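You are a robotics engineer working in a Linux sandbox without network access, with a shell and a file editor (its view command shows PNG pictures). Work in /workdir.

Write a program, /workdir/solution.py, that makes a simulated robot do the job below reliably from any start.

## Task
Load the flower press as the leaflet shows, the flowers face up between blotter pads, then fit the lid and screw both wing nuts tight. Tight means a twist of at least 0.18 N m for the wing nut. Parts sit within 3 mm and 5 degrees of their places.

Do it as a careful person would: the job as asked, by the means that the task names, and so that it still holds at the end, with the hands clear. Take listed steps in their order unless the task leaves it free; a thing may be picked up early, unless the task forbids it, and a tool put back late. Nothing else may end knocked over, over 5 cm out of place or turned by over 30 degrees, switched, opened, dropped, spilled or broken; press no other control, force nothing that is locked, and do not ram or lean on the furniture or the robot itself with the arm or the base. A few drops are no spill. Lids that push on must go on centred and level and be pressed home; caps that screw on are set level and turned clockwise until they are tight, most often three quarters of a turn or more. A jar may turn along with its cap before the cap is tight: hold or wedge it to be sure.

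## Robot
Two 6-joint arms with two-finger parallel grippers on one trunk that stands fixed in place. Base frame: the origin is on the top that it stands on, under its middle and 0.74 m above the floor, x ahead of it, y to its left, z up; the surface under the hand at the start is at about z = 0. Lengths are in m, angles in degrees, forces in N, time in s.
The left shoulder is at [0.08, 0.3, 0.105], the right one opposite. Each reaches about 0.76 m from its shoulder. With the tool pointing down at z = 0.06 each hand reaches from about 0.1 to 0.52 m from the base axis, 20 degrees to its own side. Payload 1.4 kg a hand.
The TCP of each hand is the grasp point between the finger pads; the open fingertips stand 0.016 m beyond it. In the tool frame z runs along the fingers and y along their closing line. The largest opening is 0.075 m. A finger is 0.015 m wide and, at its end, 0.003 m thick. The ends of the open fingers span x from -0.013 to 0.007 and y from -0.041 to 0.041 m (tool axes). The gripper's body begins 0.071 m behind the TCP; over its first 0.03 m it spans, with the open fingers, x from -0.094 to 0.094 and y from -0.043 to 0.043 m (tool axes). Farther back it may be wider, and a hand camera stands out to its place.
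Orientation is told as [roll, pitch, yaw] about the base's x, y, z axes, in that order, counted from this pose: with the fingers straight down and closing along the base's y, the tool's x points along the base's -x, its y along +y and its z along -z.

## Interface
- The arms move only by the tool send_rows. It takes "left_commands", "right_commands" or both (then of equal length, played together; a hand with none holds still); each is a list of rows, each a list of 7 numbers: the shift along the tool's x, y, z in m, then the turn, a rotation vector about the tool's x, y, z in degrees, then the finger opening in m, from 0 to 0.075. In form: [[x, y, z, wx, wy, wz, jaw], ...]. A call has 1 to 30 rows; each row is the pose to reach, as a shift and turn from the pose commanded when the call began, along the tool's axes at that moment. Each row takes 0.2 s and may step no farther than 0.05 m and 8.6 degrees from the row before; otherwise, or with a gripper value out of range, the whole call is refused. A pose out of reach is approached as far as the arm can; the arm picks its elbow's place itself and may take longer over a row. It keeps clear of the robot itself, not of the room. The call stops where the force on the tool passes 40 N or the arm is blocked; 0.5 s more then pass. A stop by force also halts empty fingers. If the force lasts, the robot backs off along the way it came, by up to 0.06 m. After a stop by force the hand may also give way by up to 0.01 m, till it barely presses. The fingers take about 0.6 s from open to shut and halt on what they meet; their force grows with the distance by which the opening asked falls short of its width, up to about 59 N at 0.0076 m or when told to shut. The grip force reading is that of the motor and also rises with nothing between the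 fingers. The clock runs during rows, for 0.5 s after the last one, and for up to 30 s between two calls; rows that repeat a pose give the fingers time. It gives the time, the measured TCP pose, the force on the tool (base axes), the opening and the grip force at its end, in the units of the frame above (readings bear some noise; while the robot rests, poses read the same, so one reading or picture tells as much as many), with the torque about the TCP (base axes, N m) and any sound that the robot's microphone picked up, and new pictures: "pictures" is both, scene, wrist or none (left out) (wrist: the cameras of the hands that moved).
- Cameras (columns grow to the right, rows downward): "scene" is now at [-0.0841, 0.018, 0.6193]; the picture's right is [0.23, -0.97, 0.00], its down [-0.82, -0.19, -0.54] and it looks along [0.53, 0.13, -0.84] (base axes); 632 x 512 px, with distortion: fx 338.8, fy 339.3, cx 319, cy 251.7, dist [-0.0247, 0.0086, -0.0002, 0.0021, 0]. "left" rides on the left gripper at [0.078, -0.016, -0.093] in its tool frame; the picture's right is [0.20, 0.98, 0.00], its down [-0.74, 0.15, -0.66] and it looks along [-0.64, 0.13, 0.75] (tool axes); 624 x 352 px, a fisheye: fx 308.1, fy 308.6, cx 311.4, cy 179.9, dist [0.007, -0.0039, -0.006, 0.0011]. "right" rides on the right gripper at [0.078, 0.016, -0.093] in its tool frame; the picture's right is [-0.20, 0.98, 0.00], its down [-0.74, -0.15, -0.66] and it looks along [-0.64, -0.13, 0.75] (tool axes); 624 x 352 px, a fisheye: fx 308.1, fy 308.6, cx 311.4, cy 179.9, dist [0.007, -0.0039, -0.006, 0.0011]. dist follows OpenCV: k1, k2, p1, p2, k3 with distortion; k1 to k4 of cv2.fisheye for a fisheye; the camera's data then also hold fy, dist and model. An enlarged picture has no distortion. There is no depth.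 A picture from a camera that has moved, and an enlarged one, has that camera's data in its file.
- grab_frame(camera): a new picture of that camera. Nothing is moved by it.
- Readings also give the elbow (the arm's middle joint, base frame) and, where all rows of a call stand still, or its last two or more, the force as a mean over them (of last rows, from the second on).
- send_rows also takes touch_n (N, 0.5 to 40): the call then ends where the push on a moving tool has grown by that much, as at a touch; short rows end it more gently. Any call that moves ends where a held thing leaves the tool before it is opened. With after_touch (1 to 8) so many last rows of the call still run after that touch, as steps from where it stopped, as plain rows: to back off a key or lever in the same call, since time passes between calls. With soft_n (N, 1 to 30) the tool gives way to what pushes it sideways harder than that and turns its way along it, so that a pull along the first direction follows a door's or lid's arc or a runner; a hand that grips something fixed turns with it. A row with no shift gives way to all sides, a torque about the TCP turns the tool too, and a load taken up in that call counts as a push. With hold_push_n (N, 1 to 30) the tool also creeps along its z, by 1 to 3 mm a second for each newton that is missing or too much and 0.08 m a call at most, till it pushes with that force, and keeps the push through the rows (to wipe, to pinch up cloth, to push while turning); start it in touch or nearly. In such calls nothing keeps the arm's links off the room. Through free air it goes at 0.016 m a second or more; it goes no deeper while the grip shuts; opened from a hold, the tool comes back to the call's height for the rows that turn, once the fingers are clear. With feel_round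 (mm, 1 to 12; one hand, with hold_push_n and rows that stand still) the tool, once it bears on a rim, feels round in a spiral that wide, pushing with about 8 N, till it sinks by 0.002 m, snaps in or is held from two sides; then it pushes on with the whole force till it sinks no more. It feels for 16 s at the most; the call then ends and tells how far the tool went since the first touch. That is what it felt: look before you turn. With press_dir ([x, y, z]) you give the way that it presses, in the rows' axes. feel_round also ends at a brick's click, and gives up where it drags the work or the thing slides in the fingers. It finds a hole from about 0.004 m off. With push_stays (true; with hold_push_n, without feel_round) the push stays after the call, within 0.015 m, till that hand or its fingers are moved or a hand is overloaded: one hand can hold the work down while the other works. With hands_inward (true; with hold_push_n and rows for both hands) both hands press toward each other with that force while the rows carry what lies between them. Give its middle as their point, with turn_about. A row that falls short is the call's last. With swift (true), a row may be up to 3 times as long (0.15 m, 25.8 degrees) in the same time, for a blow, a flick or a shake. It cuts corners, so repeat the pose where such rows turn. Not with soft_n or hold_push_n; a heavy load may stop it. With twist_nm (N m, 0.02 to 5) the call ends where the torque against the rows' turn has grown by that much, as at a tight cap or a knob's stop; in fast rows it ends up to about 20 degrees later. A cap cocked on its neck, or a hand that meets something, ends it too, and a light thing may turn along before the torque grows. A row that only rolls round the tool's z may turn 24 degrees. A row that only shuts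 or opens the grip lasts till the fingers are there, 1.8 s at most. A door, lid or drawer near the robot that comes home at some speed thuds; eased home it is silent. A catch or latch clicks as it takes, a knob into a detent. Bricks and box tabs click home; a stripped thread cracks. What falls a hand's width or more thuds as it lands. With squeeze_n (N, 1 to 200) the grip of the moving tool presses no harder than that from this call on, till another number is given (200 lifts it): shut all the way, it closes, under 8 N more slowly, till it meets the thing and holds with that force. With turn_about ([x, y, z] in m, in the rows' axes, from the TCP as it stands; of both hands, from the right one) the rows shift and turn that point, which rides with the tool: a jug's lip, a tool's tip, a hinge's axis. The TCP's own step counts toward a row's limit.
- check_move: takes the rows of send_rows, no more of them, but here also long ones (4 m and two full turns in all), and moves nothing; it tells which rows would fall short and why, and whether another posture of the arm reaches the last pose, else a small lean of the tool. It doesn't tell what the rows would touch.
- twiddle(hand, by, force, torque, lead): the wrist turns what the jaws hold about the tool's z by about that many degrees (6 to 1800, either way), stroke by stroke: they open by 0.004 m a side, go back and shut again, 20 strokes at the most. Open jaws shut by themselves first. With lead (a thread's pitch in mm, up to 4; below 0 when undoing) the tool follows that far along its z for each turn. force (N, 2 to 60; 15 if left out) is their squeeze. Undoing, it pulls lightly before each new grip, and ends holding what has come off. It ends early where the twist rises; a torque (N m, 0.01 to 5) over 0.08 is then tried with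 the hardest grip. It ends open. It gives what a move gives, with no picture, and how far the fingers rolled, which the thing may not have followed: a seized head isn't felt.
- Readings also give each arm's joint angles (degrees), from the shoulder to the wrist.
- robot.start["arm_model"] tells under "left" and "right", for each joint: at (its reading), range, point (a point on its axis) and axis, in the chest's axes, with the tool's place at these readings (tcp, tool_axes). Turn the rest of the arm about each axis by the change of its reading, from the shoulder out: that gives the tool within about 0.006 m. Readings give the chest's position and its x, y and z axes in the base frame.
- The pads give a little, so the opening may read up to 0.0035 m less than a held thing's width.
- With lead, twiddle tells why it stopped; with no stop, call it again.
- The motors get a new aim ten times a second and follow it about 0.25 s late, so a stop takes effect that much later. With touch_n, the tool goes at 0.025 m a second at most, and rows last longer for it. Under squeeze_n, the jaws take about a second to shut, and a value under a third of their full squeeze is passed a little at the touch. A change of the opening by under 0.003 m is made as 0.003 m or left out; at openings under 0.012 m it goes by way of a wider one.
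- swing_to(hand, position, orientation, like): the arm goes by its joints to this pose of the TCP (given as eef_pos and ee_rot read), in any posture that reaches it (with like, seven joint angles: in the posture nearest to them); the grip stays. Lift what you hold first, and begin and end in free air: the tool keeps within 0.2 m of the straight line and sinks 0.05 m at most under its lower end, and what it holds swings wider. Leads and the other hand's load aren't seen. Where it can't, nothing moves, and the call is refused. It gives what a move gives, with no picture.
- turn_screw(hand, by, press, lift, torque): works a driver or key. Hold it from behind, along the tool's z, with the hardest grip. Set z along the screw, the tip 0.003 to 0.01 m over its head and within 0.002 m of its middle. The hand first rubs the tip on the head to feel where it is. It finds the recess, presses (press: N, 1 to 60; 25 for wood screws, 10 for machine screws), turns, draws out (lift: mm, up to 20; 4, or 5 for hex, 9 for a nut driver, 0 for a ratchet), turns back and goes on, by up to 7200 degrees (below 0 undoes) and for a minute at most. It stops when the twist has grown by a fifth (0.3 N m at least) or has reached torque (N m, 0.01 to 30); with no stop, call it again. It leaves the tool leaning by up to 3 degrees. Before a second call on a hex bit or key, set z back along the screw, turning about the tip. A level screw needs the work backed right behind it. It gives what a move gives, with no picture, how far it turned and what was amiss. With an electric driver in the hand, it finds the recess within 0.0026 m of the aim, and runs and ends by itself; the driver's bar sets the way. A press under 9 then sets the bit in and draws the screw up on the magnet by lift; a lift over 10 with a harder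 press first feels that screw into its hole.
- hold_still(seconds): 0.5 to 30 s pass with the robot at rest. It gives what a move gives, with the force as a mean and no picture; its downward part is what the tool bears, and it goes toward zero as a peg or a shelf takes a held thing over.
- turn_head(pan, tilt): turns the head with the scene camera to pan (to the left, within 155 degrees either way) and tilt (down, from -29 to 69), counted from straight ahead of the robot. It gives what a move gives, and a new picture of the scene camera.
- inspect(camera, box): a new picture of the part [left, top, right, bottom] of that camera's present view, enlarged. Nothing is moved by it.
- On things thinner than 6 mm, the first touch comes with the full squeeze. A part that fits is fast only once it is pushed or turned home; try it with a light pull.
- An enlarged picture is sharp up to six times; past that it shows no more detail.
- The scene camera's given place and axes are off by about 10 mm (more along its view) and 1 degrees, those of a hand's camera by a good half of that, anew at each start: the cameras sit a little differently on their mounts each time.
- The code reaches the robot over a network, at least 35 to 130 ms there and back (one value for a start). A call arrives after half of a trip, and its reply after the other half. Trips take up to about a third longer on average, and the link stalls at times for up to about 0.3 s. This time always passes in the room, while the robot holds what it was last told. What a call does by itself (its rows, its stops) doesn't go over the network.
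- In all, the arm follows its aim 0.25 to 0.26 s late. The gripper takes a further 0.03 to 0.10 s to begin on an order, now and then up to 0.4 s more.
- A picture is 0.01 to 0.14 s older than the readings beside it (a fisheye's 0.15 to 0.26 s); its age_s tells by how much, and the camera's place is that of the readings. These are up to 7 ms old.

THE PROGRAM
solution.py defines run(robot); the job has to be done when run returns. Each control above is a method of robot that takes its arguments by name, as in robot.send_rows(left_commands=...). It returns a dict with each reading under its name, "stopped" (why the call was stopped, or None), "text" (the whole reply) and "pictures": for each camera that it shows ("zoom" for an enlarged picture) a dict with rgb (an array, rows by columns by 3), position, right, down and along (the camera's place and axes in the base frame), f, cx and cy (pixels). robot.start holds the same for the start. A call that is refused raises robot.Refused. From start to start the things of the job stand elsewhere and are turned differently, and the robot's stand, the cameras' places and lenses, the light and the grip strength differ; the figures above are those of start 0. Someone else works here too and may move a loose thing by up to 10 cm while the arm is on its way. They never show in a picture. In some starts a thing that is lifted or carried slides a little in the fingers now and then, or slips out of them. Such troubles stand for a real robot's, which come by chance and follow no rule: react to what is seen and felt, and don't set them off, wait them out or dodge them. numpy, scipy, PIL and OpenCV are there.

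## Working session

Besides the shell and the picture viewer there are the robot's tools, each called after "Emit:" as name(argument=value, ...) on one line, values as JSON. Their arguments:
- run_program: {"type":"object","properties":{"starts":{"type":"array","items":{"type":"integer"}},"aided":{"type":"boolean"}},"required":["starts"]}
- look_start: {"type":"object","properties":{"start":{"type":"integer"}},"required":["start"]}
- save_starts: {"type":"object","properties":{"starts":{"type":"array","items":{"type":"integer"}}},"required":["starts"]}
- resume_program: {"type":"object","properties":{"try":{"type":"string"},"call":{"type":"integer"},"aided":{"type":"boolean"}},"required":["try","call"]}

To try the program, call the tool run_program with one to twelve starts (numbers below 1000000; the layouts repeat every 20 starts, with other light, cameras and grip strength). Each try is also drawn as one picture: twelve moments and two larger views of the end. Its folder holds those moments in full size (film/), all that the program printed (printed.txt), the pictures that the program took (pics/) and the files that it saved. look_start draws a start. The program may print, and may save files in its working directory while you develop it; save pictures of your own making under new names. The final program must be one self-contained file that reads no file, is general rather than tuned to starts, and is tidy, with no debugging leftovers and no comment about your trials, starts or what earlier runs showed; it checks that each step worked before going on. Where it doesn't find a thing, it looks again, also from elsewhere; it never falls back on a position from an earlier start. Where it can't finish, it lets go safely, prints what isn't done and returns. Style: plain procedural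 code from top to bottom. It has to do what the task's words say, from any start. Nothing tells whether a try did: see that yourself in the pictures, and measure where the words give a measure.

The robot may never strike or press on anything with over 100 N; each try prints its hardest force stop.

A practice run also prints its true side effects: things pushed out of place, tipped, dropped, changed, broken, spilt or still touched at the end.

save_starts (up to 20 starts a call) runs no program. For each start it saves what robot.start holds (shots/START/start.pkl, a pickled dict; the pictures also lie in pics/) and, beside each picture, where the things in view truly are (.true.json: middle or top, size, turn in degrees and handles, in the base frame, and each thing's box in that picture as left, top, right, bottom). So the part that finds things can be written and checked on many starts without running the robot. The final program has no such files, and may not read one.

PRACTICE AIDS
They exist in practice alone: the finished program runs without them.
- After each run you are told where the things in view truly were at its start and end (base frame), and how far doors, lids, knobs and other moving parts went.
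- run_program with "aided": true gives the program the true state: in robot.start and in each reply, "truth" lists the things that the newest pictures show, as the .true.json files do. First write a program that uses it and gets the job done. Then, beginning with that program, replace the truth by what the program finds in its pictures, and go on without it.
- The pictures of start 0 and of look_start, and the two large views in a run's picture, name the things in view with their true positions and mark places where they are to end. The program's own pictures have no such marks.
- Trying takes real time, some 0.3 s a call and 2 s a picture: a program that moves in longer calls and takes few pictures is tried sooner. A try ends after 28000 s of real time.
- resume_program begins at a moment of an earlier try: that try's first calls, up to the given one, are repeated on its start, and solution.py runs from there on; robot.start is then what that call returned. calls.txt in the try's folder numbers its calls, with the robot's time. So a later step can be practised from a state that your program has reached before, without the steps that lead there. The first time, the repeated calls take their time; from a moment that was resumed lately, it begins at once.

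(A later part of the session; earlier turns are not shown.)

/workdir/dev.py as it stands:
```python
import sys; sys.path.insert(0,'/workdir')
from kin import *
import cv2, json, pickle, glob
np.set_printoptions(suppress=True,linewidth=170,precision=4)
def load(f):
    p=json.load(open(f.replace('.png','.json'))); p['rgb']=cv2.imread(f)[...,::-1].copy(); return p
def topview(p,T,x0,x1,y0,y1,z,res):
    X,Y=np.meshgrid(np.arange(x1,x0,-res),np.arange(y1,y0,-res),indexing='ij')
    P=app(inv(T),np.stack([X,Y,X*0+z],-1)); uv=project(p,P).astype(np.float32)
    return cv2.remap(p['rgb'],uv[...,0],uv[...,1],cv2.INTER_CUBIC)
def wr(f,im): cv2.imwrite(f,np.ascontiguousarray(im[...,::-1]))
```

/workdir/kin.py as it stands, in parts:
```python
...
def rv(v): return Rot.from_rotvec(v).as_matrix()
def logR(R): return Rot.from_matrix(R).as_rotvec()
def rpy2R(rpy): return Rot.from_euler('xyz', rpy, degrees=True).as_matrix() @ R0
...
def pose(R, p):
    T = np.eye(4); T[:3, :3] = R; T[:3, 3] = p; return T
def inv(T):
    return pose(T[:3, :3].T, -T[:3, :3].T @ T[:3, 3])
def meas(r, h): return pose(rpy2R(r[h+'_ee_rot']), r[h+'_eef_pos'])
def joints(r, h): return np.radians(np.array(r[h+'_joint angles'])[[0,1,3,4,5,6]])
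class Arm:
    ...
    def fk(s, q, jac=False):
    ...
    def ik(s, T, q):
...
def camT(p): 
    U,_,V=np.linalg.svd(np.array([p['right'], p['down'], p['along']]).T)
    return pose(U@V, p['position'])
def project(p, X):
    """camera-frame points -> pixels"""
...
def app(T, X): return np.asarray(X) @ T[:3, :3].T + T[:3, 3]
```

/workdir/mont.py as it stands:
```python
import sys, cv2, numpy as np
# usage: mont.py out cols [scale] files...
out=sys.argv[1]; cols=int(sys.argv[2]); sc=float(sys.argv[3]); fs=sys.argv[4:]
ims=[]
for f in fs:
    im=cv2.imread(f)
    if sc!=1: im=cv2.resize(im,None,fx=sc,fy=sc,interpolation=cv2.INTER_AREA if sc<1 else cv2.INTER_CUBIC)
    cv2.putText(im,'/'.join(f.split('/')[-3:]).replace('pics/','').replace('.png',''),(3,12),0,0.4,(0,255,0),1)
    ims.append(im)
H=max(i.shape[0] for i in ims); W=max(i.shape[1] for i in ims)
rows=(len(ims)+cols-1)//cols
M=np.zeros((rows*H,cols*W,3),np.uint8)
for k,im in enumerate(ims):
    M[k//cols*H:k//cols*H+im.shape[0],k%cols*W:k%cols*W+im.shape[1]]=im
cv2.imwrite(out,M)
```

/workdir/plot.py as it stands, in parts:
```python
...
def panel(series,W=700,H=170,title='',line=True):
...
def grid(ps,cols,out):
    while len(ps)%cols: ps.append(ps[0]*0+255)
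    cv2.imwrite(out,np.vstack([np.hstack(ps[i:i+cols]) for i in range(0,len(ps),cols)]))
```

View /workdir/tmp/a.png

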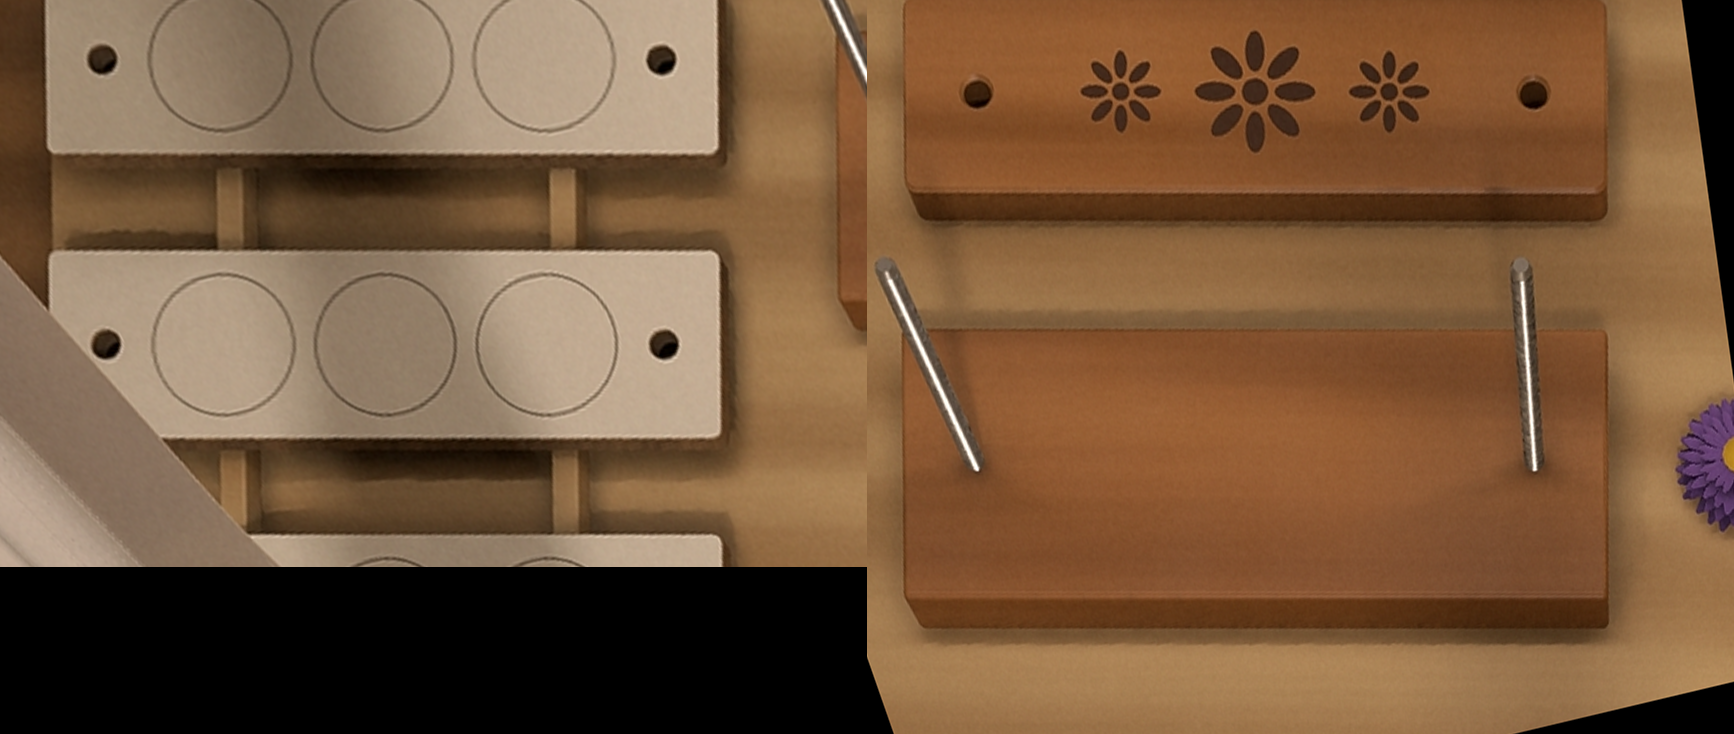

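```bash
cd /workdir && cat > fit0.py <<'EOF'
from dev import *
from scipy.ndimage import gaussian_filter1d
from scipy.optimize import least_squares
def seg(a,b,out,kind,step=0.004):
    a,b=np.array(a,float),np.array(b,float); L=np.linalg.norm(b-a); n=max(2,int(L/step))
    t=(np.arange(n)+.5)/n
    return np.c_[a+t[:,None]*(b-a),np.tile((b-a)/L,(n,1)),np.tile(out,(n,1)),np.full(n,kind)]
def ring(c,r,n,kind,sign=1):
    a=np.arange(n)*2*np.pi/n; d=np.c_[np.cos(a),np.sin(a),0*a]
    return np.c_[np.array(c)+r*d,-d[:,1],d[:,0],0*a,sign*d,np.full(n,kind)]
def padmodel(L=0.1,W=0.028,hp=0.083,hr=0.0043,cp=0.048,cr=0.021):
    m=[seg([-.096,s*W,0],[.096,s*W,0],[0,s,0],0,0.006) for s in(-1,1)]+[seg([s*L,-.024,0],[s*L,.024,0],[s,0,0],0) for s in(-1,1)]
    m+=[ring([s*hp,0,0],hr,12,0,-1) for s in(-1,1)]+[ring([s*cp,0,0],cr,32,1) for s in(-1,0,1)]
    return np.vstack(m)
def xf(T,m): return np.c_[app(T,m[:,:3]),m[:,3:6]@T[:3,:3].T,m[:,6:9]@T[:3,:3].T,m[:,9]]
def measure(p,m,R,mask=None):
    u=project(p,m[:,:3]); t=project(p,m[:,:3]+1e-4*m[:,3:6])-u; t/=np.linalg.norm(t,axis=1)[:,None]+1e-12
    n=np.c_[-t[:,1],t[:,0]]; n*=np.where(((project(p,m[:,:3]+1e-4*m[:,6:9])-u)*n).sum(1)<0,-1,1)[:,None]
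    s=np.arange(-R-3,R+3.01,0.5)
    if 'ch' not in p:
        I=p['rgb'].astype(np.float32)+6
        p['ch']=np.dstack([I[...,2],I.mean(2),np.log(I[...,0]/I[...,1])])
    G=u[:,None,None]+s[None,:,None,None]*n[:,None,None]+np.array([-1,0,1.])[None,None,:,None]*t[:,None,None]
    G=G.reshape(len(u),-1,2).astype(np.float32)
    V=cv2.remap(p['ch'],G[...,0],G[...,1],cv2.INTER_LINEAR,borderMode=cv2.BORDER_REPLICATE).reshape(len(u),len(s),3,3).mean(2)
    k=m[:,9].astype(int)
    r0=-gaussian_filter1d(V[...,0],1.6,axis=1,order=1)/gaussian_filter1d(V[...,0],4,axis=1)/0.02
    r1=gaussian_filter1d(V[...,1],1.8,axis=1,order=2)/gaussian_filter1d(V[...,1],4,axis=1)/0.003
    r2=-gaussian_filter1d(V[...,2],2,axis=1,order=1)/0.008
    r=np.where(k[:,None]==0,r0,np.where(k[:,None]==1,r1,r2))
    pk=(r>np.roll(r,1,1))&(r>=np.roll(r,-1,1))&(np.abs(s)<=R)
    sc=np.where(pk,np.minimum(r,3+0.1*r)*np.exp(-.5*(s/R)**2),0); j=sc.argmax(1).clip(1,len(s)-2); i=np.arange(len(u))
    a,b,c=r[i,j-1],r[i,j],r[i,j+1]; d=s[j]+0.25*(a-c)/np.minimum(a-2*b+c,-1e-9)
    H,W=p['rgb'].shape[:2]; q=u+d[:,None]*n
    vis=(u[:,0]>3)&(u[:,0]<W-4)&(u[:,1]>3)&(u[:,1]<H-4)&(m[:,2]>0.01)
    if mask is not None: vis&=~mask[u[:,1].clip(0,H-1).astype(int),u[:,0].clip(0,W-1).astype(int)]
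    return q,n,vis&(b>1)&(sc[i,j]>0),vis
def dT(x): return pose(rv(x[3:]),x[:3])
def fit(p,T,m,Rs=(12,12,8,5,3,2,2),mask=None):
    for R in Rs:
        mc=xf(T,m); q,n,ok,vis=measure(p,mc,R,mask)
        if ok.sum()<12: return T,None
        f=lambda x:((project(p,app(dT(x),mc[ok,:3]))-q[ok])*n[ok]).sum(1)
        s=least_squares(f,np.zeros(6),loss='cauchy',f_scale=max(0.4,R/5),x_scale=[1e-3]*3+[5e-3]*3)
        T=dT(s.x)@T
    return T,dict(q=q,n=n,ok=ok,vis=vis,res=s.fun,m=m)
def draw(p,T,m,info=None,sc=2):
    im=cv2.resize(p['rgb'],None,fx=sc,fy=sc,interpolation=cv2.INTER_CUBIC); u=project(p,app(T,m[:,:3]))
    for k,a in enumerate(u):
        if np.abs(a).max()<2000: cv2.circle(im,tuple(np.round((a+.5)*sc-.5).astype(int)),1,(0,255,0) if info is None or info['ok'][k] else (255,0,0),-1)
    return im
EOF
cat > tmp/an2.py <<'EOF'
import sys; sys.path.insert(0,'/workdir')
from fit0 import *
log=pickle.load(open('runs/003_start0/log.pkl','rb'))
Rz=rv([0,0,-np.pi/2])
def world(**k): return np.vstack([xf(pose(Rz,[x,0.36,0.022]),padmodel(**k)) for x in(0.191,0.275,0.359,0.443)])
m=world(); out=[]; corr=np.eye(4)
for i,(tag,h,T,r) in enumerate(log):
    if 'left' not in r.get('pictures',{}): continue
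    p=r['pictures']['left']; C=camT(p); M=meas(r,'left')
    mask=cv2.dilate((cv2.morphologyEx((p['rgb'].max(2)<60).astype(np.uint8),cv2.MORPH_OPEN,np.ones((13,13)))),np.ones((9,9)))>0
    best=None
    rng=np.random.default_rng(0)
    for tr in range(25):
        x=rng.normal(size=6)*([0.003]*3+[0.04]*3)*(tr>0)
        Tw,info=fit(p,dT(x)@inv(C),m,mask=mask)
        if info is None: continue
        sc=(np.abs(info['res'])<0.7).sum()
        if best is None or sc>best[0]: best=(sc,Tw,info)
        if sc>0.75*info['vis'].sum() and sc>100: break
    if best is None or best[0]<120: continue
    sc,Tw,info=best; Ct=inv(Tw); Mt=Ct@inv(C)@M
    print(i,sc,info['vis'].sum(),'rms %.2f'%np.median(np.abs(info['res'])),M[:3,3],'dcam',((Ct[:3,3]-C[:3,3])*1000).round(1),'dtcp',((Mt[:3,3]-M[:3,3])*1000).round(1),'drot',np.degrees(logR(Ct[:3,:3]@C[:3,:3].T)).round(2))
    out.append((p,Tw,info,r))
pickle.dump(out,open('tmp/fits.pkl','wb'))
wr('tmp/a.png',np.vstack([draw(o[0],o[1],m,o[2]) for o in (out[2],out[6])]))
def f(x):
    mm=world(L=x[0],W=x[1],hp=x[2],hr=x[3],cp=0.048,cr=x[4]); R=[]
    for k,(p,Tw,info,r) in enumerate(out):
        ok=info['ok']; R.append(((project(p,app(dT(x[5+6*k:11+6*k])@Tw,mm[ok,:3]))-info['q'][ok])*info['n'][ok]).sum(1))
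    return np.concatenate(R)
s=least_squares(f,np.r_[.1,.028,.083,.0043,.021,np.zeros(6*len(out))],loss='cauchy',f_scale=0.3,x_scale=1e-3)
print(s.x[:5]*1000,np.median(np.abs(s.fun)))
EOF
time python3 tmp/an2.py
```

```text
0 378 389 rms 0.20 [0.3982 0.292  0.1161] dcam [-1.   3.6 -7.6] dtcp [ 1.5  0.7 -5.9] drot [-0.52 -1.29 -1.5 ]
78 547 569 rms 0.28 [0.3287 0.3564 0.1068] dcam [-1.7 -3.  -6.9] dtcp [ 1.1 -4.4 -5.2] drot [-0.79 -2.25 -0.63]
79 526 561 rms 0.27 [0.3545 0.3576 0.0829] dcam [-1.  -2.6 -7. ] dtcp [ 0.4 -4.3 -5.4] drot [-0.76 -2.07 -1.46]
80 472 505 rms 0.31 [0.3605 0.3406 0.0673] dcam [-0.9 -0.9 -7. ] dtcp [ 0.  -2.7 -5.2] drot [-0.86 -1.9  -1.56]
81 584 625 rms 0.29 [0.2829 0.3579 0.0812] dcam [ 0.3 -2.9 -6.8] dtcp [ 3.2 -4.4 -4.9] drot [-0.69 -2.78 -1.21]
82 594 626 rms 0.24 [0.2758 0.3768 0.1166] dcam [ 3.6  1.1 -8.6] dtcp [ 5.5 -1.6 -5.7] drot [-0.25 -2.92 -2.59]
83 500 535 rms 0.21 [0.2977 0.3566 0.1193] dcam [-1.7  5.7 -8.5] dtcp [ 1.7  1.6 -6.1] drot [-0.32 -1.74 -2.61]
84 530 549 rms 0.25 [0.3591 0.356  0.119 ] dcam [-5.8  5.8 -6.5] dtcp [-0.4  2.7 -5.8] drot [-0.53 -1.54 -2.59]
85 550 582 rms 0.23 [0.3604 0.3755 0.0961] dcam [-9.6  3.2 -3.3] dtcp [-4.2  1.9 -5.1] drot [-1.13 -1.24 -2.49]
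86 644 664 rms 0.22 [0.4396 0.3617 0.1025] dcam [-6.8  5.5 -3.4] dtcp [-1.2  4.4 -4.9] drot [-0.83 -2.   -1.64]
87 311 332 rms 0.20 [0.4069 0.3309 0.113 ] dcam [-0.2  3.  -7.9] dtcp [ 1.9  2.  -6.3] drot [-0.46 -1.24 -0.18]
88 382 413 rms 0.22 [0.4396 0.3321 0.0925] dcam [-2.8 -0.1 -7.7] dtcp [ 0.2 -1.7 -5.9] drot [-0.88 -2.07 -0.29]
89 136 145 rms 0.12 [0.4092 0.2474 0.1233] dcam [ 1.6 -1.5 -8.3] dtcp [ 2.4 -4.1 -6. ] drot [-1.27 -2.08 -1.85]
93 224 448 rms 0.20 [0.2298 0.1695 0.0997] dcam [ 250.3 -413.2 -173.2] dtcp [ 169.  -284.9 -164.6] drot [74.14 43.86 46.34]
[99.8782 27.9607 82.9244  3.8074 20.742 ] 0.1108917905533169
real	0m14.596s
user	0m13.994s
sys	0m0.762s
```

View /workdir/tmp/a.png

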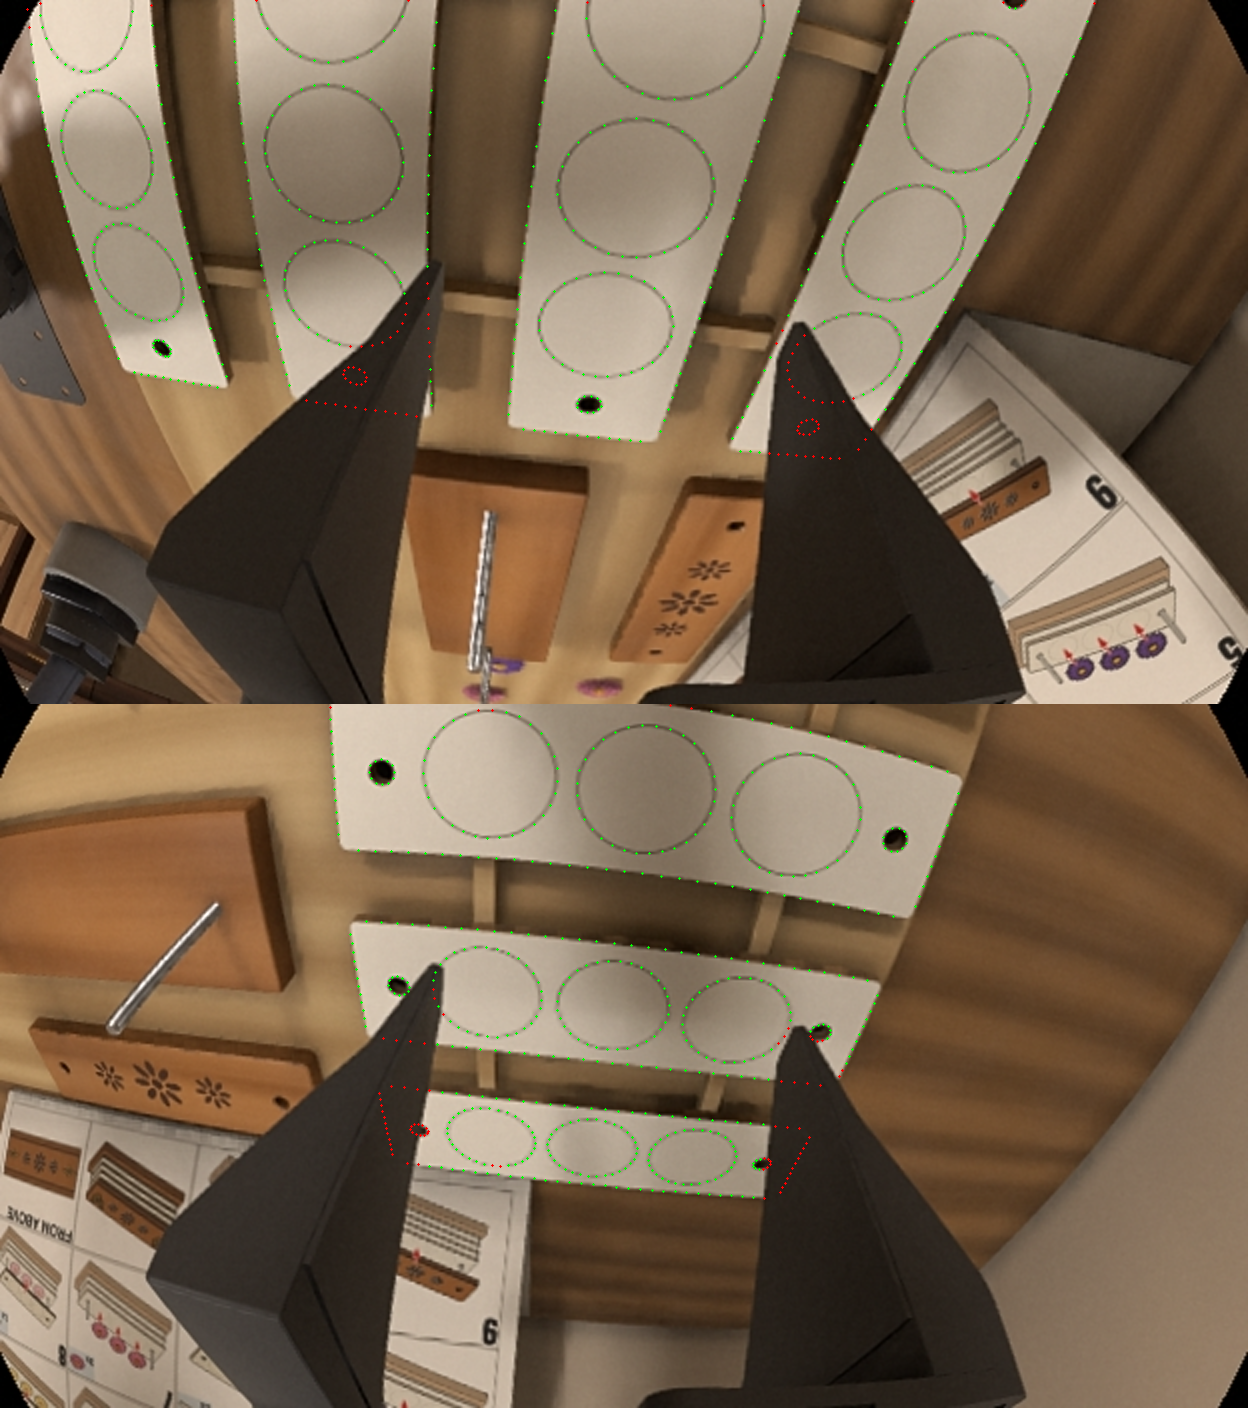

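```bash
cd /workdir && cat > solution.py <<'EOF'
import numpy as np, cv2, pickle, sys, os, time
sys.path.insert(0,'/workdir')
from kin import *
def run(robot):
    log=[]; h='left'; A=Arm(robot.start,h)
    C={h:meas(robot.start,h)}
    def go(T,jaw=0.075,pic=None,hold=0,tag='',step=0.03):
        D=inv(C[h])@T; w=logR(D[:3,:3]); n=int(max(1,np.ceil(np.linalg.norm(D[:3,3])/step),np.ceil(np.degrees(np.linalg.norm(w))/8)))
        rows=[[*(D[:3,3]*i/n),*np.degrees(w*i/n),jaw] for i in range(1,n+1)]
        rows+= [rows[-1]]*hold
        kw={h+'_commands':[[float(x) for x in r] for r in rows]}
        if pic: kw['pictures']=pic
        r=robot.send_rows(**kw); C[h]=T
        log.append((tag,h,T,r)); return r
    log.append(('start','left',C['left'],robot.start))
    P=lambda x,y,z,yaw=-90,roll=0,pitch=0: pose(rpy2R([roll,pitch,yaw]),[x,y,z])
    T0=P(0.33,0.36,0.10)
    r=go(T0,pic='wrist',hold=1,tag='a')
    q0=A.ik(T0,joints(r,h))[0]
    for j in range(6):
        amp=[0.4,0.7,0.7,0.7,0.8,0.8][j]
        for k in [2,4,5,3,2,1,0,-1,-2,-3,-4,-2,-1,0,1,2,3,0]:
            q=q0.copy(); q[j]+=np.radians(amp*k)
            go(A.fk(q),pic='wrist',hold=1,tag='j%d'%j)
    pickle.dump(log,open('log.pkl','wb'))
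EOF
```

```text
(no output)
```

Emit:
run_program(starts=[0,1,3])

```text
start 0: the program ran to its end; ended at 120 s after 109 calls; force stops 0; side effects: none; picture: runs/004_start0/film.png
truly, at the start (base frame, m): press base middle [0.327, 0.12, 0.052], turned -90.0 degrees; blotter pad middle [0.191, 0.36, 0.019], turned -90.0 degrees; yellow chrysanthemum head middle [0.218, -0.026, 0.013], turned 138.0 degrees; yellow chrysanthemum head middle [0.493, -0.238, 0.008], turned -89.0 degrees; yellow chrysanthemum head middle [0.149, 0.006, 0.011], turned -134.0 degrees; blotter pad middle [0.275, 0.36, 0.019], turned -90.0 degrees; purple aster head middle [0.377, -0.24, 0.009], turned 158.0 degrees; purple aster head middle [0.335, -0.025, 0.013], turned -74.0 degrees; purple aster head middle [0.478, -0.151, 0.013], turned -167.0 degrees; blotter pad middle [0.359, 0.36, 0.019], turned -90.0 degrees; pink daisy head middle [0.385, -0.174, 0.013], turned -83.0 degrees; pink daisy head middle [0.322, -0.117, 0.013], turned 149.0 degrees; pink daisy head middle [0.418, -0.074, 0.013], turned 89.0 degrees; blotter pad middle [0.443, 0.36, 0.019], turned -90.0 degrees; press lid middle [0.439, 0.12, 0.014], turned -90.0 degrees; wing nut middle [0.219, 0.153, 0.017], turned -133.0 degrees
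truly, at the end (base frame, m): press base middle [0.327, 0.12, 0.052], turned -90.0 degrees; blotter pad middle [0.191, 0.36, 0.019], turned -90.0 degrees; yellow chrysanthemum head middle [0.218, -0.026, 0.013], turned 138.0 degrees; yellow chrysanthemum head middle [0.493, -0.238, 0.008], turned -89.0 degrees; yellow chrysanthemum head middle [0.149, 0.006, 0.011], turned -134.0 degrees; blotter pad middle [0.275, 0.36, 0.019], turned -90.0 degrees; purple aster head middle [0.377, -0.24, 0.009], turned 158.0 degrees; purple aster head middle [0.335, -0.025, 0.013], turned -74.0 degrees; purple aster head middle [0.478, -0.151, 0.013], turned -167.0 degrees; blotter pad middle [0.359, 0.36, 0.019], turned -90.0 degrees; pink daisy head middle [0.385, -0.174, 0.013], turned -83.0 degrees; pink daisy head middle [0.322, -0.117, 0.013], turned 149.0 degrees; pink daisy head middle [0.418, -0.074, 0.013], turned 89.0 degrees; blotter pad middle [0.443, 0.36, 0.019], turned -90.0 degrees; press lid middle [0.439, 0.12, 0.014], turned -90.0 degrees; wing nut middle [0.219, 0.153, 0.017], turned -133.0 degrees

start 1: the program ran to its end; ended at 117 s after 109 calls; force stops 0; side effects: none; picture: runs/004_start1/film.png
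truly, at the start (base frame, m): press base middle [0.327, 0.12, 0.052], turned -90.0 degrees; blotter pad middle [0.191, 0.36, 0.019], turned -90.0 degrees; yellow chrysanthemum head middle [0.171, -0.018, 0.013], turned 105.0 degrees; yellow chrysanthemum head middle [0.351, -0.228, 0.013], turned -131.0 degrees; yellow chrysanthemum head middle [0.461, -0.218, 0.013], turned -117.0 degrees; blotter pad middle [0.275, 0.36, 0.019], turned -90.0 degrees; purple aster head middle [0.237, -0.085, 0.013], turned 79.0 degrees; purple aster head middle [0.317, -0.045, 0.013], turned 8.0 degrees; purple aster head middle [0.489, -0.131, 0.01], turned 128.0 degrees; blotter pad middle [0.359, 0.36, 0.019], turned -90.0 degrees; pink daisy head middle [0.245, -0.239, 0.009], turned -63.0 degrees; pink daisy head middle [0.42, -0.13, 0.013], turned -77.0 degrees; pink daisy head middle [0.444, -0.057, 0.013], turned -151.0 degrees; blotter pad middle [0.443, 0.36, 0.019], turned -90.0 degrees; press lid middle [0.439, 0.12, 0.014], turned -90.0 degrees; wing nut middle [0.217, 0.17, 0.017], turned -110.0 degrees
truly, at the end (base frame, m): press base middle [0.327, 0.12, 0.052], turned -90.0 degrees; blotter pad middle [0.191, 0.36, 0.019], turned -90.0 degrees; yellow chrysanthemum head middle [0.171, -0.018, 0.013], turned 105.0 degrees; yellow chrysanthemum head middle [0.351, -0.228, 0.013], turned -131.0 degrees; yellow chrysanthemum head middle [0.461, -0.218, 0.013], turned -117.0 degrees; blotter pad middle [0.275, 0.36, 0.019], turned -90.0 degrees; purple aster head middle [0.237, -0.085, 0.013], turned 79.0 degrees; purple aster head middle [0.317, -0.045, 0.013], turned 8.0 degrees; purple aster head middle [0.489, -0.131, 0.01], turned 128.0 degrees; blotter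 pad middle [0.359, 0.36, 0.019], turned -90.0 degrees; pink daisy head middle [0.245, -0.239, 0.009], turned -63.0 degrees; pink daisy head middle [0.42, -0.13, 0.013], turned -77.0 degrees; pink daisy head middle [0.444, -0.057, 0.013], turned -151.0 degrees; blotter pad middle [0.443, 0.36, 0.019], turned -90.0 degrees; press lid middle [0.439, 0.12, 0.014], turned -90.0 degrees; wing nut middle [0.217, 0.17, 0.017], turned -110.0 degrees

start 3: the program ran to its end; ended at 116 s after 109 calls; force stops 0; side effects: none; picture: runs/004_start3/film.png
truly, at the start (base frame, m): press base middle [0.327, 0.12, 0.052], turned -90.0 degrees; blotter pad middle [0.191, 0.36, 0.019], turned -90.0 degrees; yellow chrysanthemum head middle [0.257, -0.043, 0.013], turned 159.0 degrees; yellow chrysanthemum head middle [0.319, -0.234, 0.011], turned 140.0 degrees; yellow chrysanthemum head middle [0.447, -0.123, 0.013], turned 46.0 degrees; blotter pad middle [0.275, 0.36, 0.019], turned -90.0 degrees; purple aster head middle [0.237, -0.113, 0.013], turned -39.0 degrees; purple aster head middle [0.317, -0.045, 0.013], turned 8.0 degrees; purple aster head middle [0.412, -0.193, 0.013], turned 55.0 degrees; blotter pad middle [0.359, 0.36, 0.019], turned -90.0 degrees; pink daisy head middle [0.229, -0.184, 0.013], turned -146.0 degrees; pink daisy head middle [0.322, -0.117, 0.013], turned 149.0 degrees; pink daisy head middle [0.402, -0.049, 0.013], turned -164.0 degrees; blotter pad middle [0.443, 0.36, 0.019], turned -90.0 degrees; press lid middle [0.439, 0.12, 0.014], turned -90.0 degrees; wing nut middle [0.217, 0.17, 0.017], turned -110.0 degrees
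truly, at the end (base frame, m): press base middle [0.327, 0.12, 0.052], turned -90.0 degrees; blotter pad middle [0.191, 0.36, 0.019], turned -90.0 degrees; yellow chrysanthemum head middle [0.257, -0.043, 0.013], turned 159.0 degrees; yellow chrysanthemum head middle [0.319, -0.234, 0.011], turned 140.0 degrees; yellow chrysanthemum head middle [0.447, -0.123, 0.013], turned 46.0 degrees; blotter pad middle [0.275, 0.36, 0.019], turned -90.0 degrees; purple aster head middle [0.237, -0.113, 0.013], turned -39.0 degrees; purple aster head middle [0.317, -0.045, 0.013], turned 8.0 degrees; purple aster head middle [0.412, -0.193, 0.013], turned 55.0 degrees; blotter pad middle [0.359, 0.36, 0.019], turned -90.0 degrees; pink daisy head middle [0.229, -0.184, 0.013], turned -146.0 degrees; pink daisy head middle [0.322, -0.117, 0.013], turned 149.0 degrees; pink daisy head middle [0.402, -0.049, 0.013], turned -164.0 degrees; blotter pad middle [0.443, 0.36, 0.019], turned -90.0 degrees; press lid middle [0.439, 0.12, 0.014], turned -90.0 degrees; wing nut middle [0.217, 0.17, 0.017], turned -110.0 degrees
```

```bash
cd /workdir; ls -l --time-style=full-iso runs/*/log.pkl
```

```text
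-rw-r--r-- 1 agent agent 17665230 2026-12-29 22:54:23.876701069 +0000 runs/003_start0/log.pkl
-rw-r--r-- 1 agent agent 74391521 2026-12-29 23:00:51.788717431 +0000 runs/004_start0/log.pkl
-rw-r--r-- 1 agent agent 74391561 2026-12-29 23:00:45.072717148 +0000 runs/004_start1/log.pkl
-rw-r--r-- 1 agent agent 74392078 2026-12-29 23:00:44.472717122 +0000 runs/004_start3/log.pkl
```

```bash
cd /workdir && df -h . | tail -1 && python3 - <<'EOF'
s=open('fit0.py').read()
s=s.replace("    a,b,c=r[i,j-1],r[i,j],r[i,j+1]; d=","    r=r*np.where(k[:,None]==0,(lambda g:g/g[i,j][:,None])(gaussian_filter1d(V[...,0],4,axis=1)),1)\n    j=(j-2+np.stack([r[i,(j+e).clip(0,len(s)-1)] for e in range(-2,3)],1).argmax(1)).clip(1,len(s)-2)\n    a,b,c=r[i,j-1],r[i,j],r[i,j+1]; d=")
s=s.replace("0.25*(a-c)/np.minimum(a-2*b+c,-1e-9)","(0.25*(a-c)/np.minimum(a-2*b+c,-1e-9)).clip(-.5,.5)")
open('fit0.py','w').write(s)
EOF
cat > tmp/an3.py <<'EOF'
import sys; sys.path.insert(0,'/workdir')
from fit0 import *
from plot import *
Rz=rv([0,0,-np.pi/2])
def world(**k): return np.vstack([xf(pose(Rz,[x,0.36,0.022]),padmodel(**k)) for x in(0.191,0.275,0.359,0.443)])
m=world(hr=0.0041,cr=0.02075); res={}
for st in (0,1,3):
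    log=pickle.load(open(f'runs/004_start{st}/log.pkl','rb')); A=Arm(log[0][3],'left'); corr=None; D=[]
    for i,(tag,h,T,r) in enumerate(log[1:]):
        p=r['pictures']['left']; C=camT(p); M=meas(r,'left')
        mask=cv2.dilate((cv2.morphologyEx((p['rgb'].max(2)<60).astype(np.uint8),cv2.MORPH_OPEN,np.ones((13,13)))),np.ones((9,9)))>0
        best=None; rng=np.random.default_rng(0)
        for tr in range(40):
            x=rng.normal(size=6)*([0.003]*3+[0.04]*3)*(tr>0)
            Tw,info=fit(p,(dT(x) if corr is None or tr else corr)@inv(C),m,mask=mask,Rs=(12,8,4,2,2))
            if info is None: continue
            sc=(np.abs(info['res'])<0.7).sum()
            if best is None or sc>best[0]: best=(sc,Tw,info)
            if sc>0.75*info['vis'].sum() and sc>300: break
        sc,Tw,info=best; corr=Tw@C; Ct=inv(Tw); Mt=Ct@inv(C)@M
        q=joints(r,h); D.append((tag,A.ik(T,q)[0],A.ik(M,q)[0],A.ik(Mt,q)[0],Ct,sc)); del p['ch']
    res[st]=D
pickle.dump(res,open('tmp/sweep.pkl','wb'))
ps=[]
for j in range(6):
    for st in res:
        d=[x for x in res[st] if x[0]=='j%d'%j]; qm=np.degrees([x[2] for x in d]); qt=np.degrees([x[3] for x in d]); e=qt-qm
        ps.append(panel([(qm[:,j],e[:,j])]+[(qm[:,j],e[:,k]-e[:,k].mean()+e[:,j].mean()) for k in range(6) if k!=j],W=520,H=200,title='start %d j%d true-motor vs motor'%(st,j)))
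grid(ps,3,'tmp/a.png')
EOF
time python3 tmp/an3.py
```

```text
/dev/vda        252G  1.9G   80G   3% /
real	8m18.431s
user	7m58.770s
sys	0m9.177s
```

View /workdir/tmp/a.png

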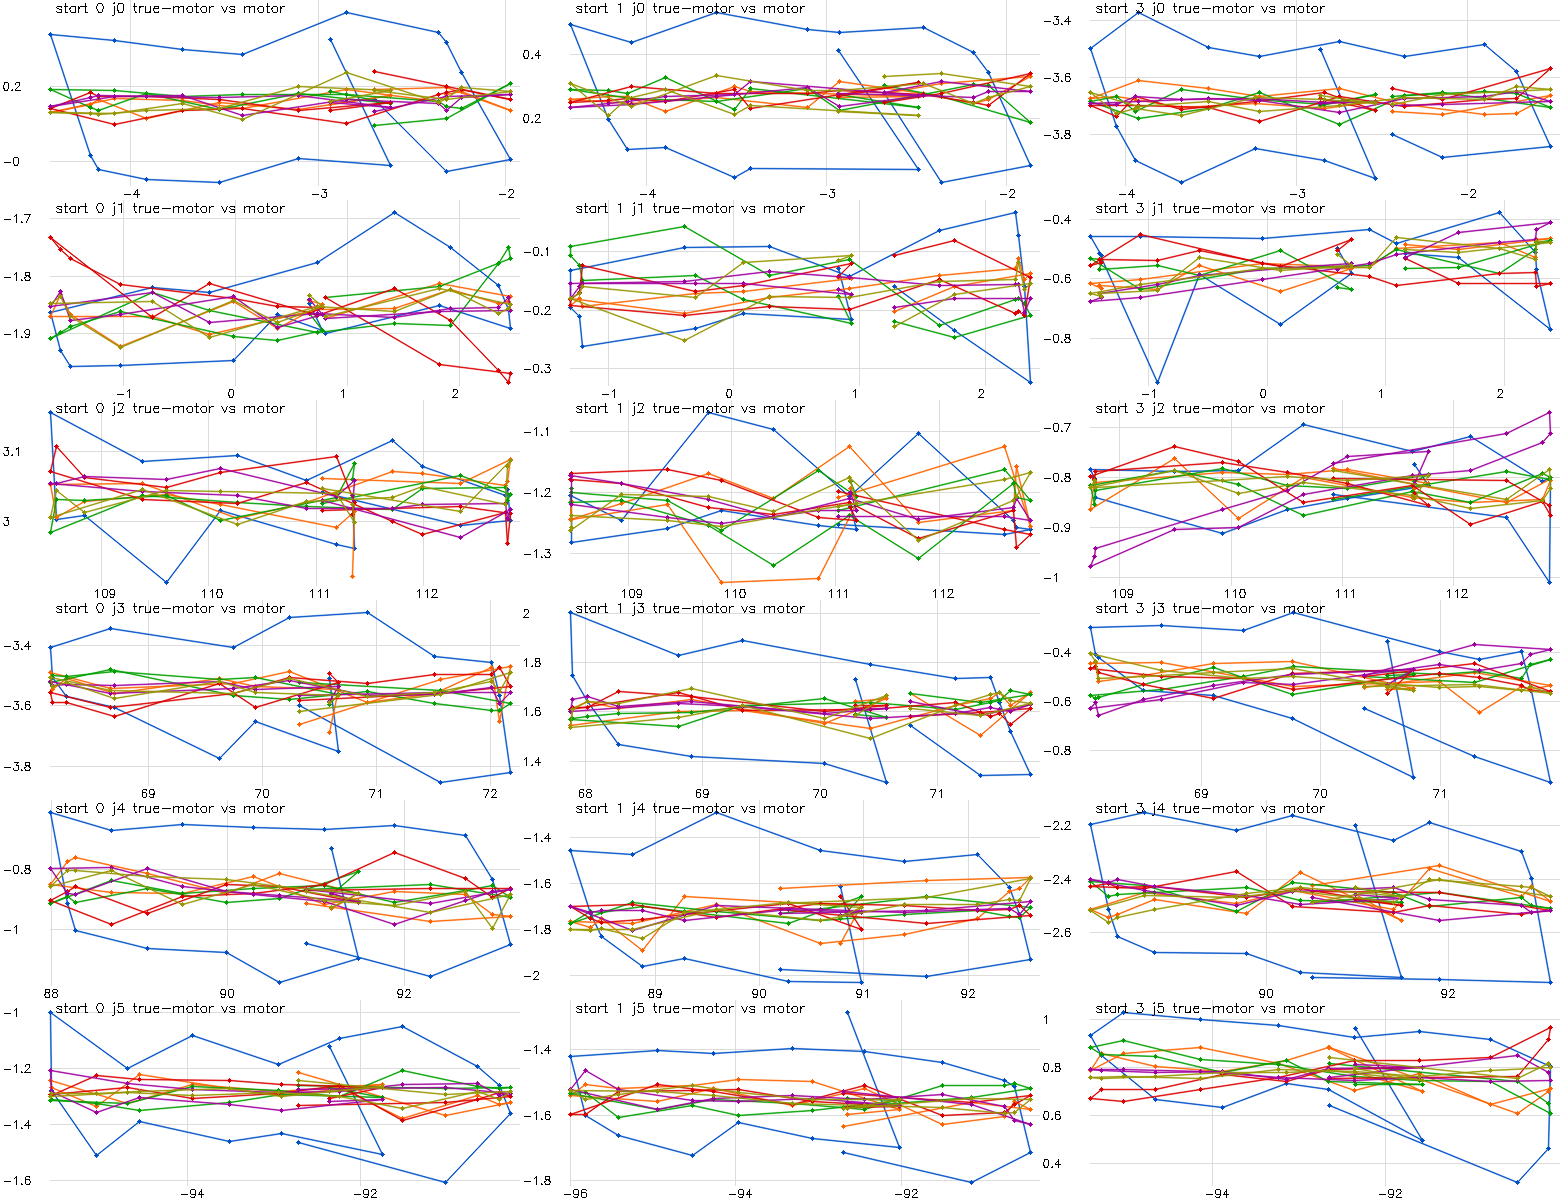

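```bash
cd /workdir
cat > solution.py <<'EOF'
import numpy as np, cv2, pickle, sys, os, time
sys.path.insert(0,'/workdir')
from kin import *
def run(robot):
    log=[]; h='left'; A=Arm(robot.start,h)
    S=dict(C=meas(robot.start,h),r=robot.start)
    def rows(Ts,jaw=0.075,**kw):
        R=[]
        for T in Ts:
            D=inv(S['C'])@T; R.append([float(x) for x in (*D[:3,3],*np.degrees(logR(D[:3,:3])),jaw)])
        r=robot.send_rows(left_commands=R,**kw); S['C']=Ts[-1]; S['r']=r; return r
    def go(T,jaw=0.075,hold=0,**kw):
        D=inv(S['C'])@T; w=logR(D[:3,:3]); n=int(max(1,np.ceil(np.linalg.norm(D[:3,3])/.03),np.ceil(np.degrees(np.linalg.norm(w))/8)))
        Ts=[S['C']@pose(rv(w*i/n),D[:3,3]*i/n) for i in range(1,n+1)]
        return rows(Ts+[T]*hold,jaw,**kw)
    P=lambda x,y,z,yaw=-90,roll=0,pitch=0: pose(rpy2R([roll,pitch,yaw]),[x,y,z])
    qm=lambda r: A.ik(meas(r,h),joints(r,h))[0]
    T0=P(0.33,0.28,0.10); r=go(T0); q0=A.ik(T0,joints(r,h))[0]
    mid=np.radians([0,-.3,0,0,0,0]); half=np.radians([.55,1.3,1.2,1.0,1.0,1.1]); rng=np.random.default_rng(0)
    for style in ['fast','slow','ramp']:
      for sg in ([1,1,1,-1,1,1],[-1,-1,-1,1,-1,-1]):
        sg=np.array(sg); E=[]
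        for k in range(8):
            q=q0+np.radians(rng.uniform(-.3,.3,6)); back=q-sg*np.radians(1.0)+mid-sg*half; end=q+mid+sg*half
            if style=='fast': Q=[back]*2+[end]*3+[q+mid]
            if style=='slow': Q=[back]*2+[end]*6+[q+mid]
            if style=='ramp': Q=[back]*2+[end-sg*np.radians(a) for a in(.9,.6,.3,0,0,0)]+[q+mid]
            r=rows([A.fk(x) for x in Q]); E.append(np.degrees(qm(r)-q))
        print(style,sg[0],np.mean(E,0).round(2),np.std(E,0).round(3))
    # small steps with no run-up
    for amp in (0.1,0.2,0.4):
        E=[]
        for k in range(6):
            q1=qm(S['r']); sg=np.array([1,1,1,-1,1,1])*(1 if amp!=.2 else -1); q=q1+sg*np.radians(amp)
            r=rows([A.fk(x) for x in [q+mid+sg*half]*3+[q+mid]]); E.append(np.degrees(qm(r)-q1)*sg)
        print('step',amp,np.mean(E,0).round(2),np.std(E,0).round(3))
    Z=[]
    def zoom(box): 
        r=robot.inspect(camera='left',box=box); Z.append((S['r'],r))
    go(P(0.359,0.36,0.06))
    for j in (0.075,0.045,0.02,0.0):
        r=go(P(0.359,0.38,0.06),jaw=j,hold=6,pictures='wrist'); Z.append((r,r))
        if j in(0.045,0.02,0): zoom([230,110,390,200])
    go(P(0.3,0.3,0.13)); go(P(0.22,0.2,0.1)); 
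    r=go(P(0.219,0.16,0.045),hold=2,pictures='wrist'); zoom([260,70,380,140])
    r=go(P(0.22,0.10,0.045),hold=2,pictures='wrist'); zoom([230,60,400,160])
    r=go(P(0.218,-0.016,0.045),hold=2,pictures='wrist'); zoom([220,60,400,180])
    r=go(P(0.218,-0.016,0.09));r=go(P(0.335,-0.025,0.09)); r=go(P(0.335,-0.025,0.06),hold=2,pictures='wrist'); zoom([230,40,410,160]); zoom([230,170,350,250])
    pickle.dump(Z,open('log.pkl','wb'))
EOF
```

```text
(no output)
```

Emit:
run_program(starts=[0])

```text
start 0: the program ran to its end; ended at 163 s after 88 calls; force stops 0; side effects: none; picture: runs/005_start0/film.png
truly, at the start (base frame, m): press base middle [0.327, 0.12, 0.052], turned -90.0 degrees; blotter pad middle [0.191, 0.36, 0.019], turned -90.0 degrees; yellow chrysanthemum head middle [0.218, -0.026, 0.013], turned 138.0 degrees; yellow chrysanthemum head middle [0.493, -0.238, 0.008], turned -89.0 degrees; yellow chrysanthemum head middle [0.149, 0.006, 0.011], turned -134.0 degrees; blotter pad middle [0.275, 0.36, 0.019], turned -90.0 degrees; purple aster head middle [0.377, -0.24, 0.009], turned 158.0 degrees; purple aster head middle [0.335, -0.025, 0.013], turned -74.0 degrees; purple aster head middle [0.478, -0.151, 0.013], turned -167.0 degrees; blotter pad middle [0.359, 0.36, 0.019], turned -90.0 degrees; pink daisy head middle [0.385, -0.174, 0.013], turned -83.0 degrees; pink daisy head middle [0.322, -0.117, 0.013], turned 149.0 degrees; pink daisy head middle [0.418, -0.074, 0.013], turned 89.0 degrees; blotter pad middle [0.443, 0.36, 0.019], turned -90.0 degrees; press lid middle [0.439, 0.12, 0.014], turned -90.0 degrees; wing nut middle [0.219, 0.153, 0.017], turned -133.0 degrees
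truly, at the end (base frame, m): press base middle [0.327, 0.12, 0.052], turned -90.0 degrees; blotter pad middle [0.191, 0.36, 0.019], turned -90.0 degrees; yellow chrysanthemum head middle [0.218, -0.026, 0.013], turned 138.0 degrees; yellow chrysanthemum head middle [0.493, -0.238, 0.008], turned -89.0 degrees; yellow chrysanthemum head middle [0.149, 0.006, 0.011], turned -134.0 degrees; blotter pad middle [0.275, 0.36, 0.019], turned -90.0 degrees; purple aster head middle [0.377, -0.24, 0.009], turned 158.0 degrees; purple aster head middle [0.335, -0.025, 0.013], turned -74.0 degrees; purple aster head middle [0.478, -0.151, 0.013], turned -167.0 degrees; blotter pad middle [0.359, 0.36, 0.019], turned -90.0 degrees; pink daisy head middle [0.385, -0.174, 0.013], turned -83.0 degrees; pink daisy head middle [0.322, -0.117, 0.013], turned 149.0 degrees; pink daisy head middle [0.418, -0.074, 0.013], turned 89.0 degrees; blotter pad middle [0.443, 0.36, 0.019], turned -90.0 degrees; press lid middle [0.439, 0.12, 0.014], turned -90.0 degrees; wing nut middle [0.219, 0.153, 0.017], turned -133.0 degrees
fast 1 [-0.03  0.09  0.21  0.21 -0.02  0.09] [0.16  0.198 0.304 0.19  0.074 0.254]
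fast -1 [ 0.02 -0.35 -0.12 -0.22  0.21 -0.08] [0.126 0.264 0.281 0.184 0.093 0.102]
slow 1 [-0.13 -0.    0.4  -0.03  0.03  0.07] [0.127 0.173 0.153 0.143 0.067 0.166]
slow -1 [ 0.06 -0.5  -0.31  0.18  0.18 -0.13] [0.15  0.185 0.254 0.177 0.079 0.137]
ramp 1 [-0.07  0.01  0.19  0.02 -0.01  0.14] [0.08  0.129 0.177 0.066 0.079 0.13 ]
ramp -1 [ 0.16 -0.16 -0.04 -0.05  0.2  -0.09] [0.111 0.156 0.119 0.105 0.072 0.082]
step 0.1 [0.11 0.12 0.39 0.16 0.08 0.24] [0.056 0.145 0.157 0.087 0.057 0.085]
step 0.2 [0.14 0.54 0.17 0.12 0.14 0.26] [0.071 0.213 0.207 0.103 0.08  0.088]
step 0.4 [0.35 0.37 0.7  0.38 0.43 0.53] [0.095 0.113 0.162 0.075 0.026 0.042]
```

```bash
cd /workdir && python3 mont.py tmp/b.png 3 1 runs/005_start0/pics/*_zoom.png
```

```text
(no output)
```

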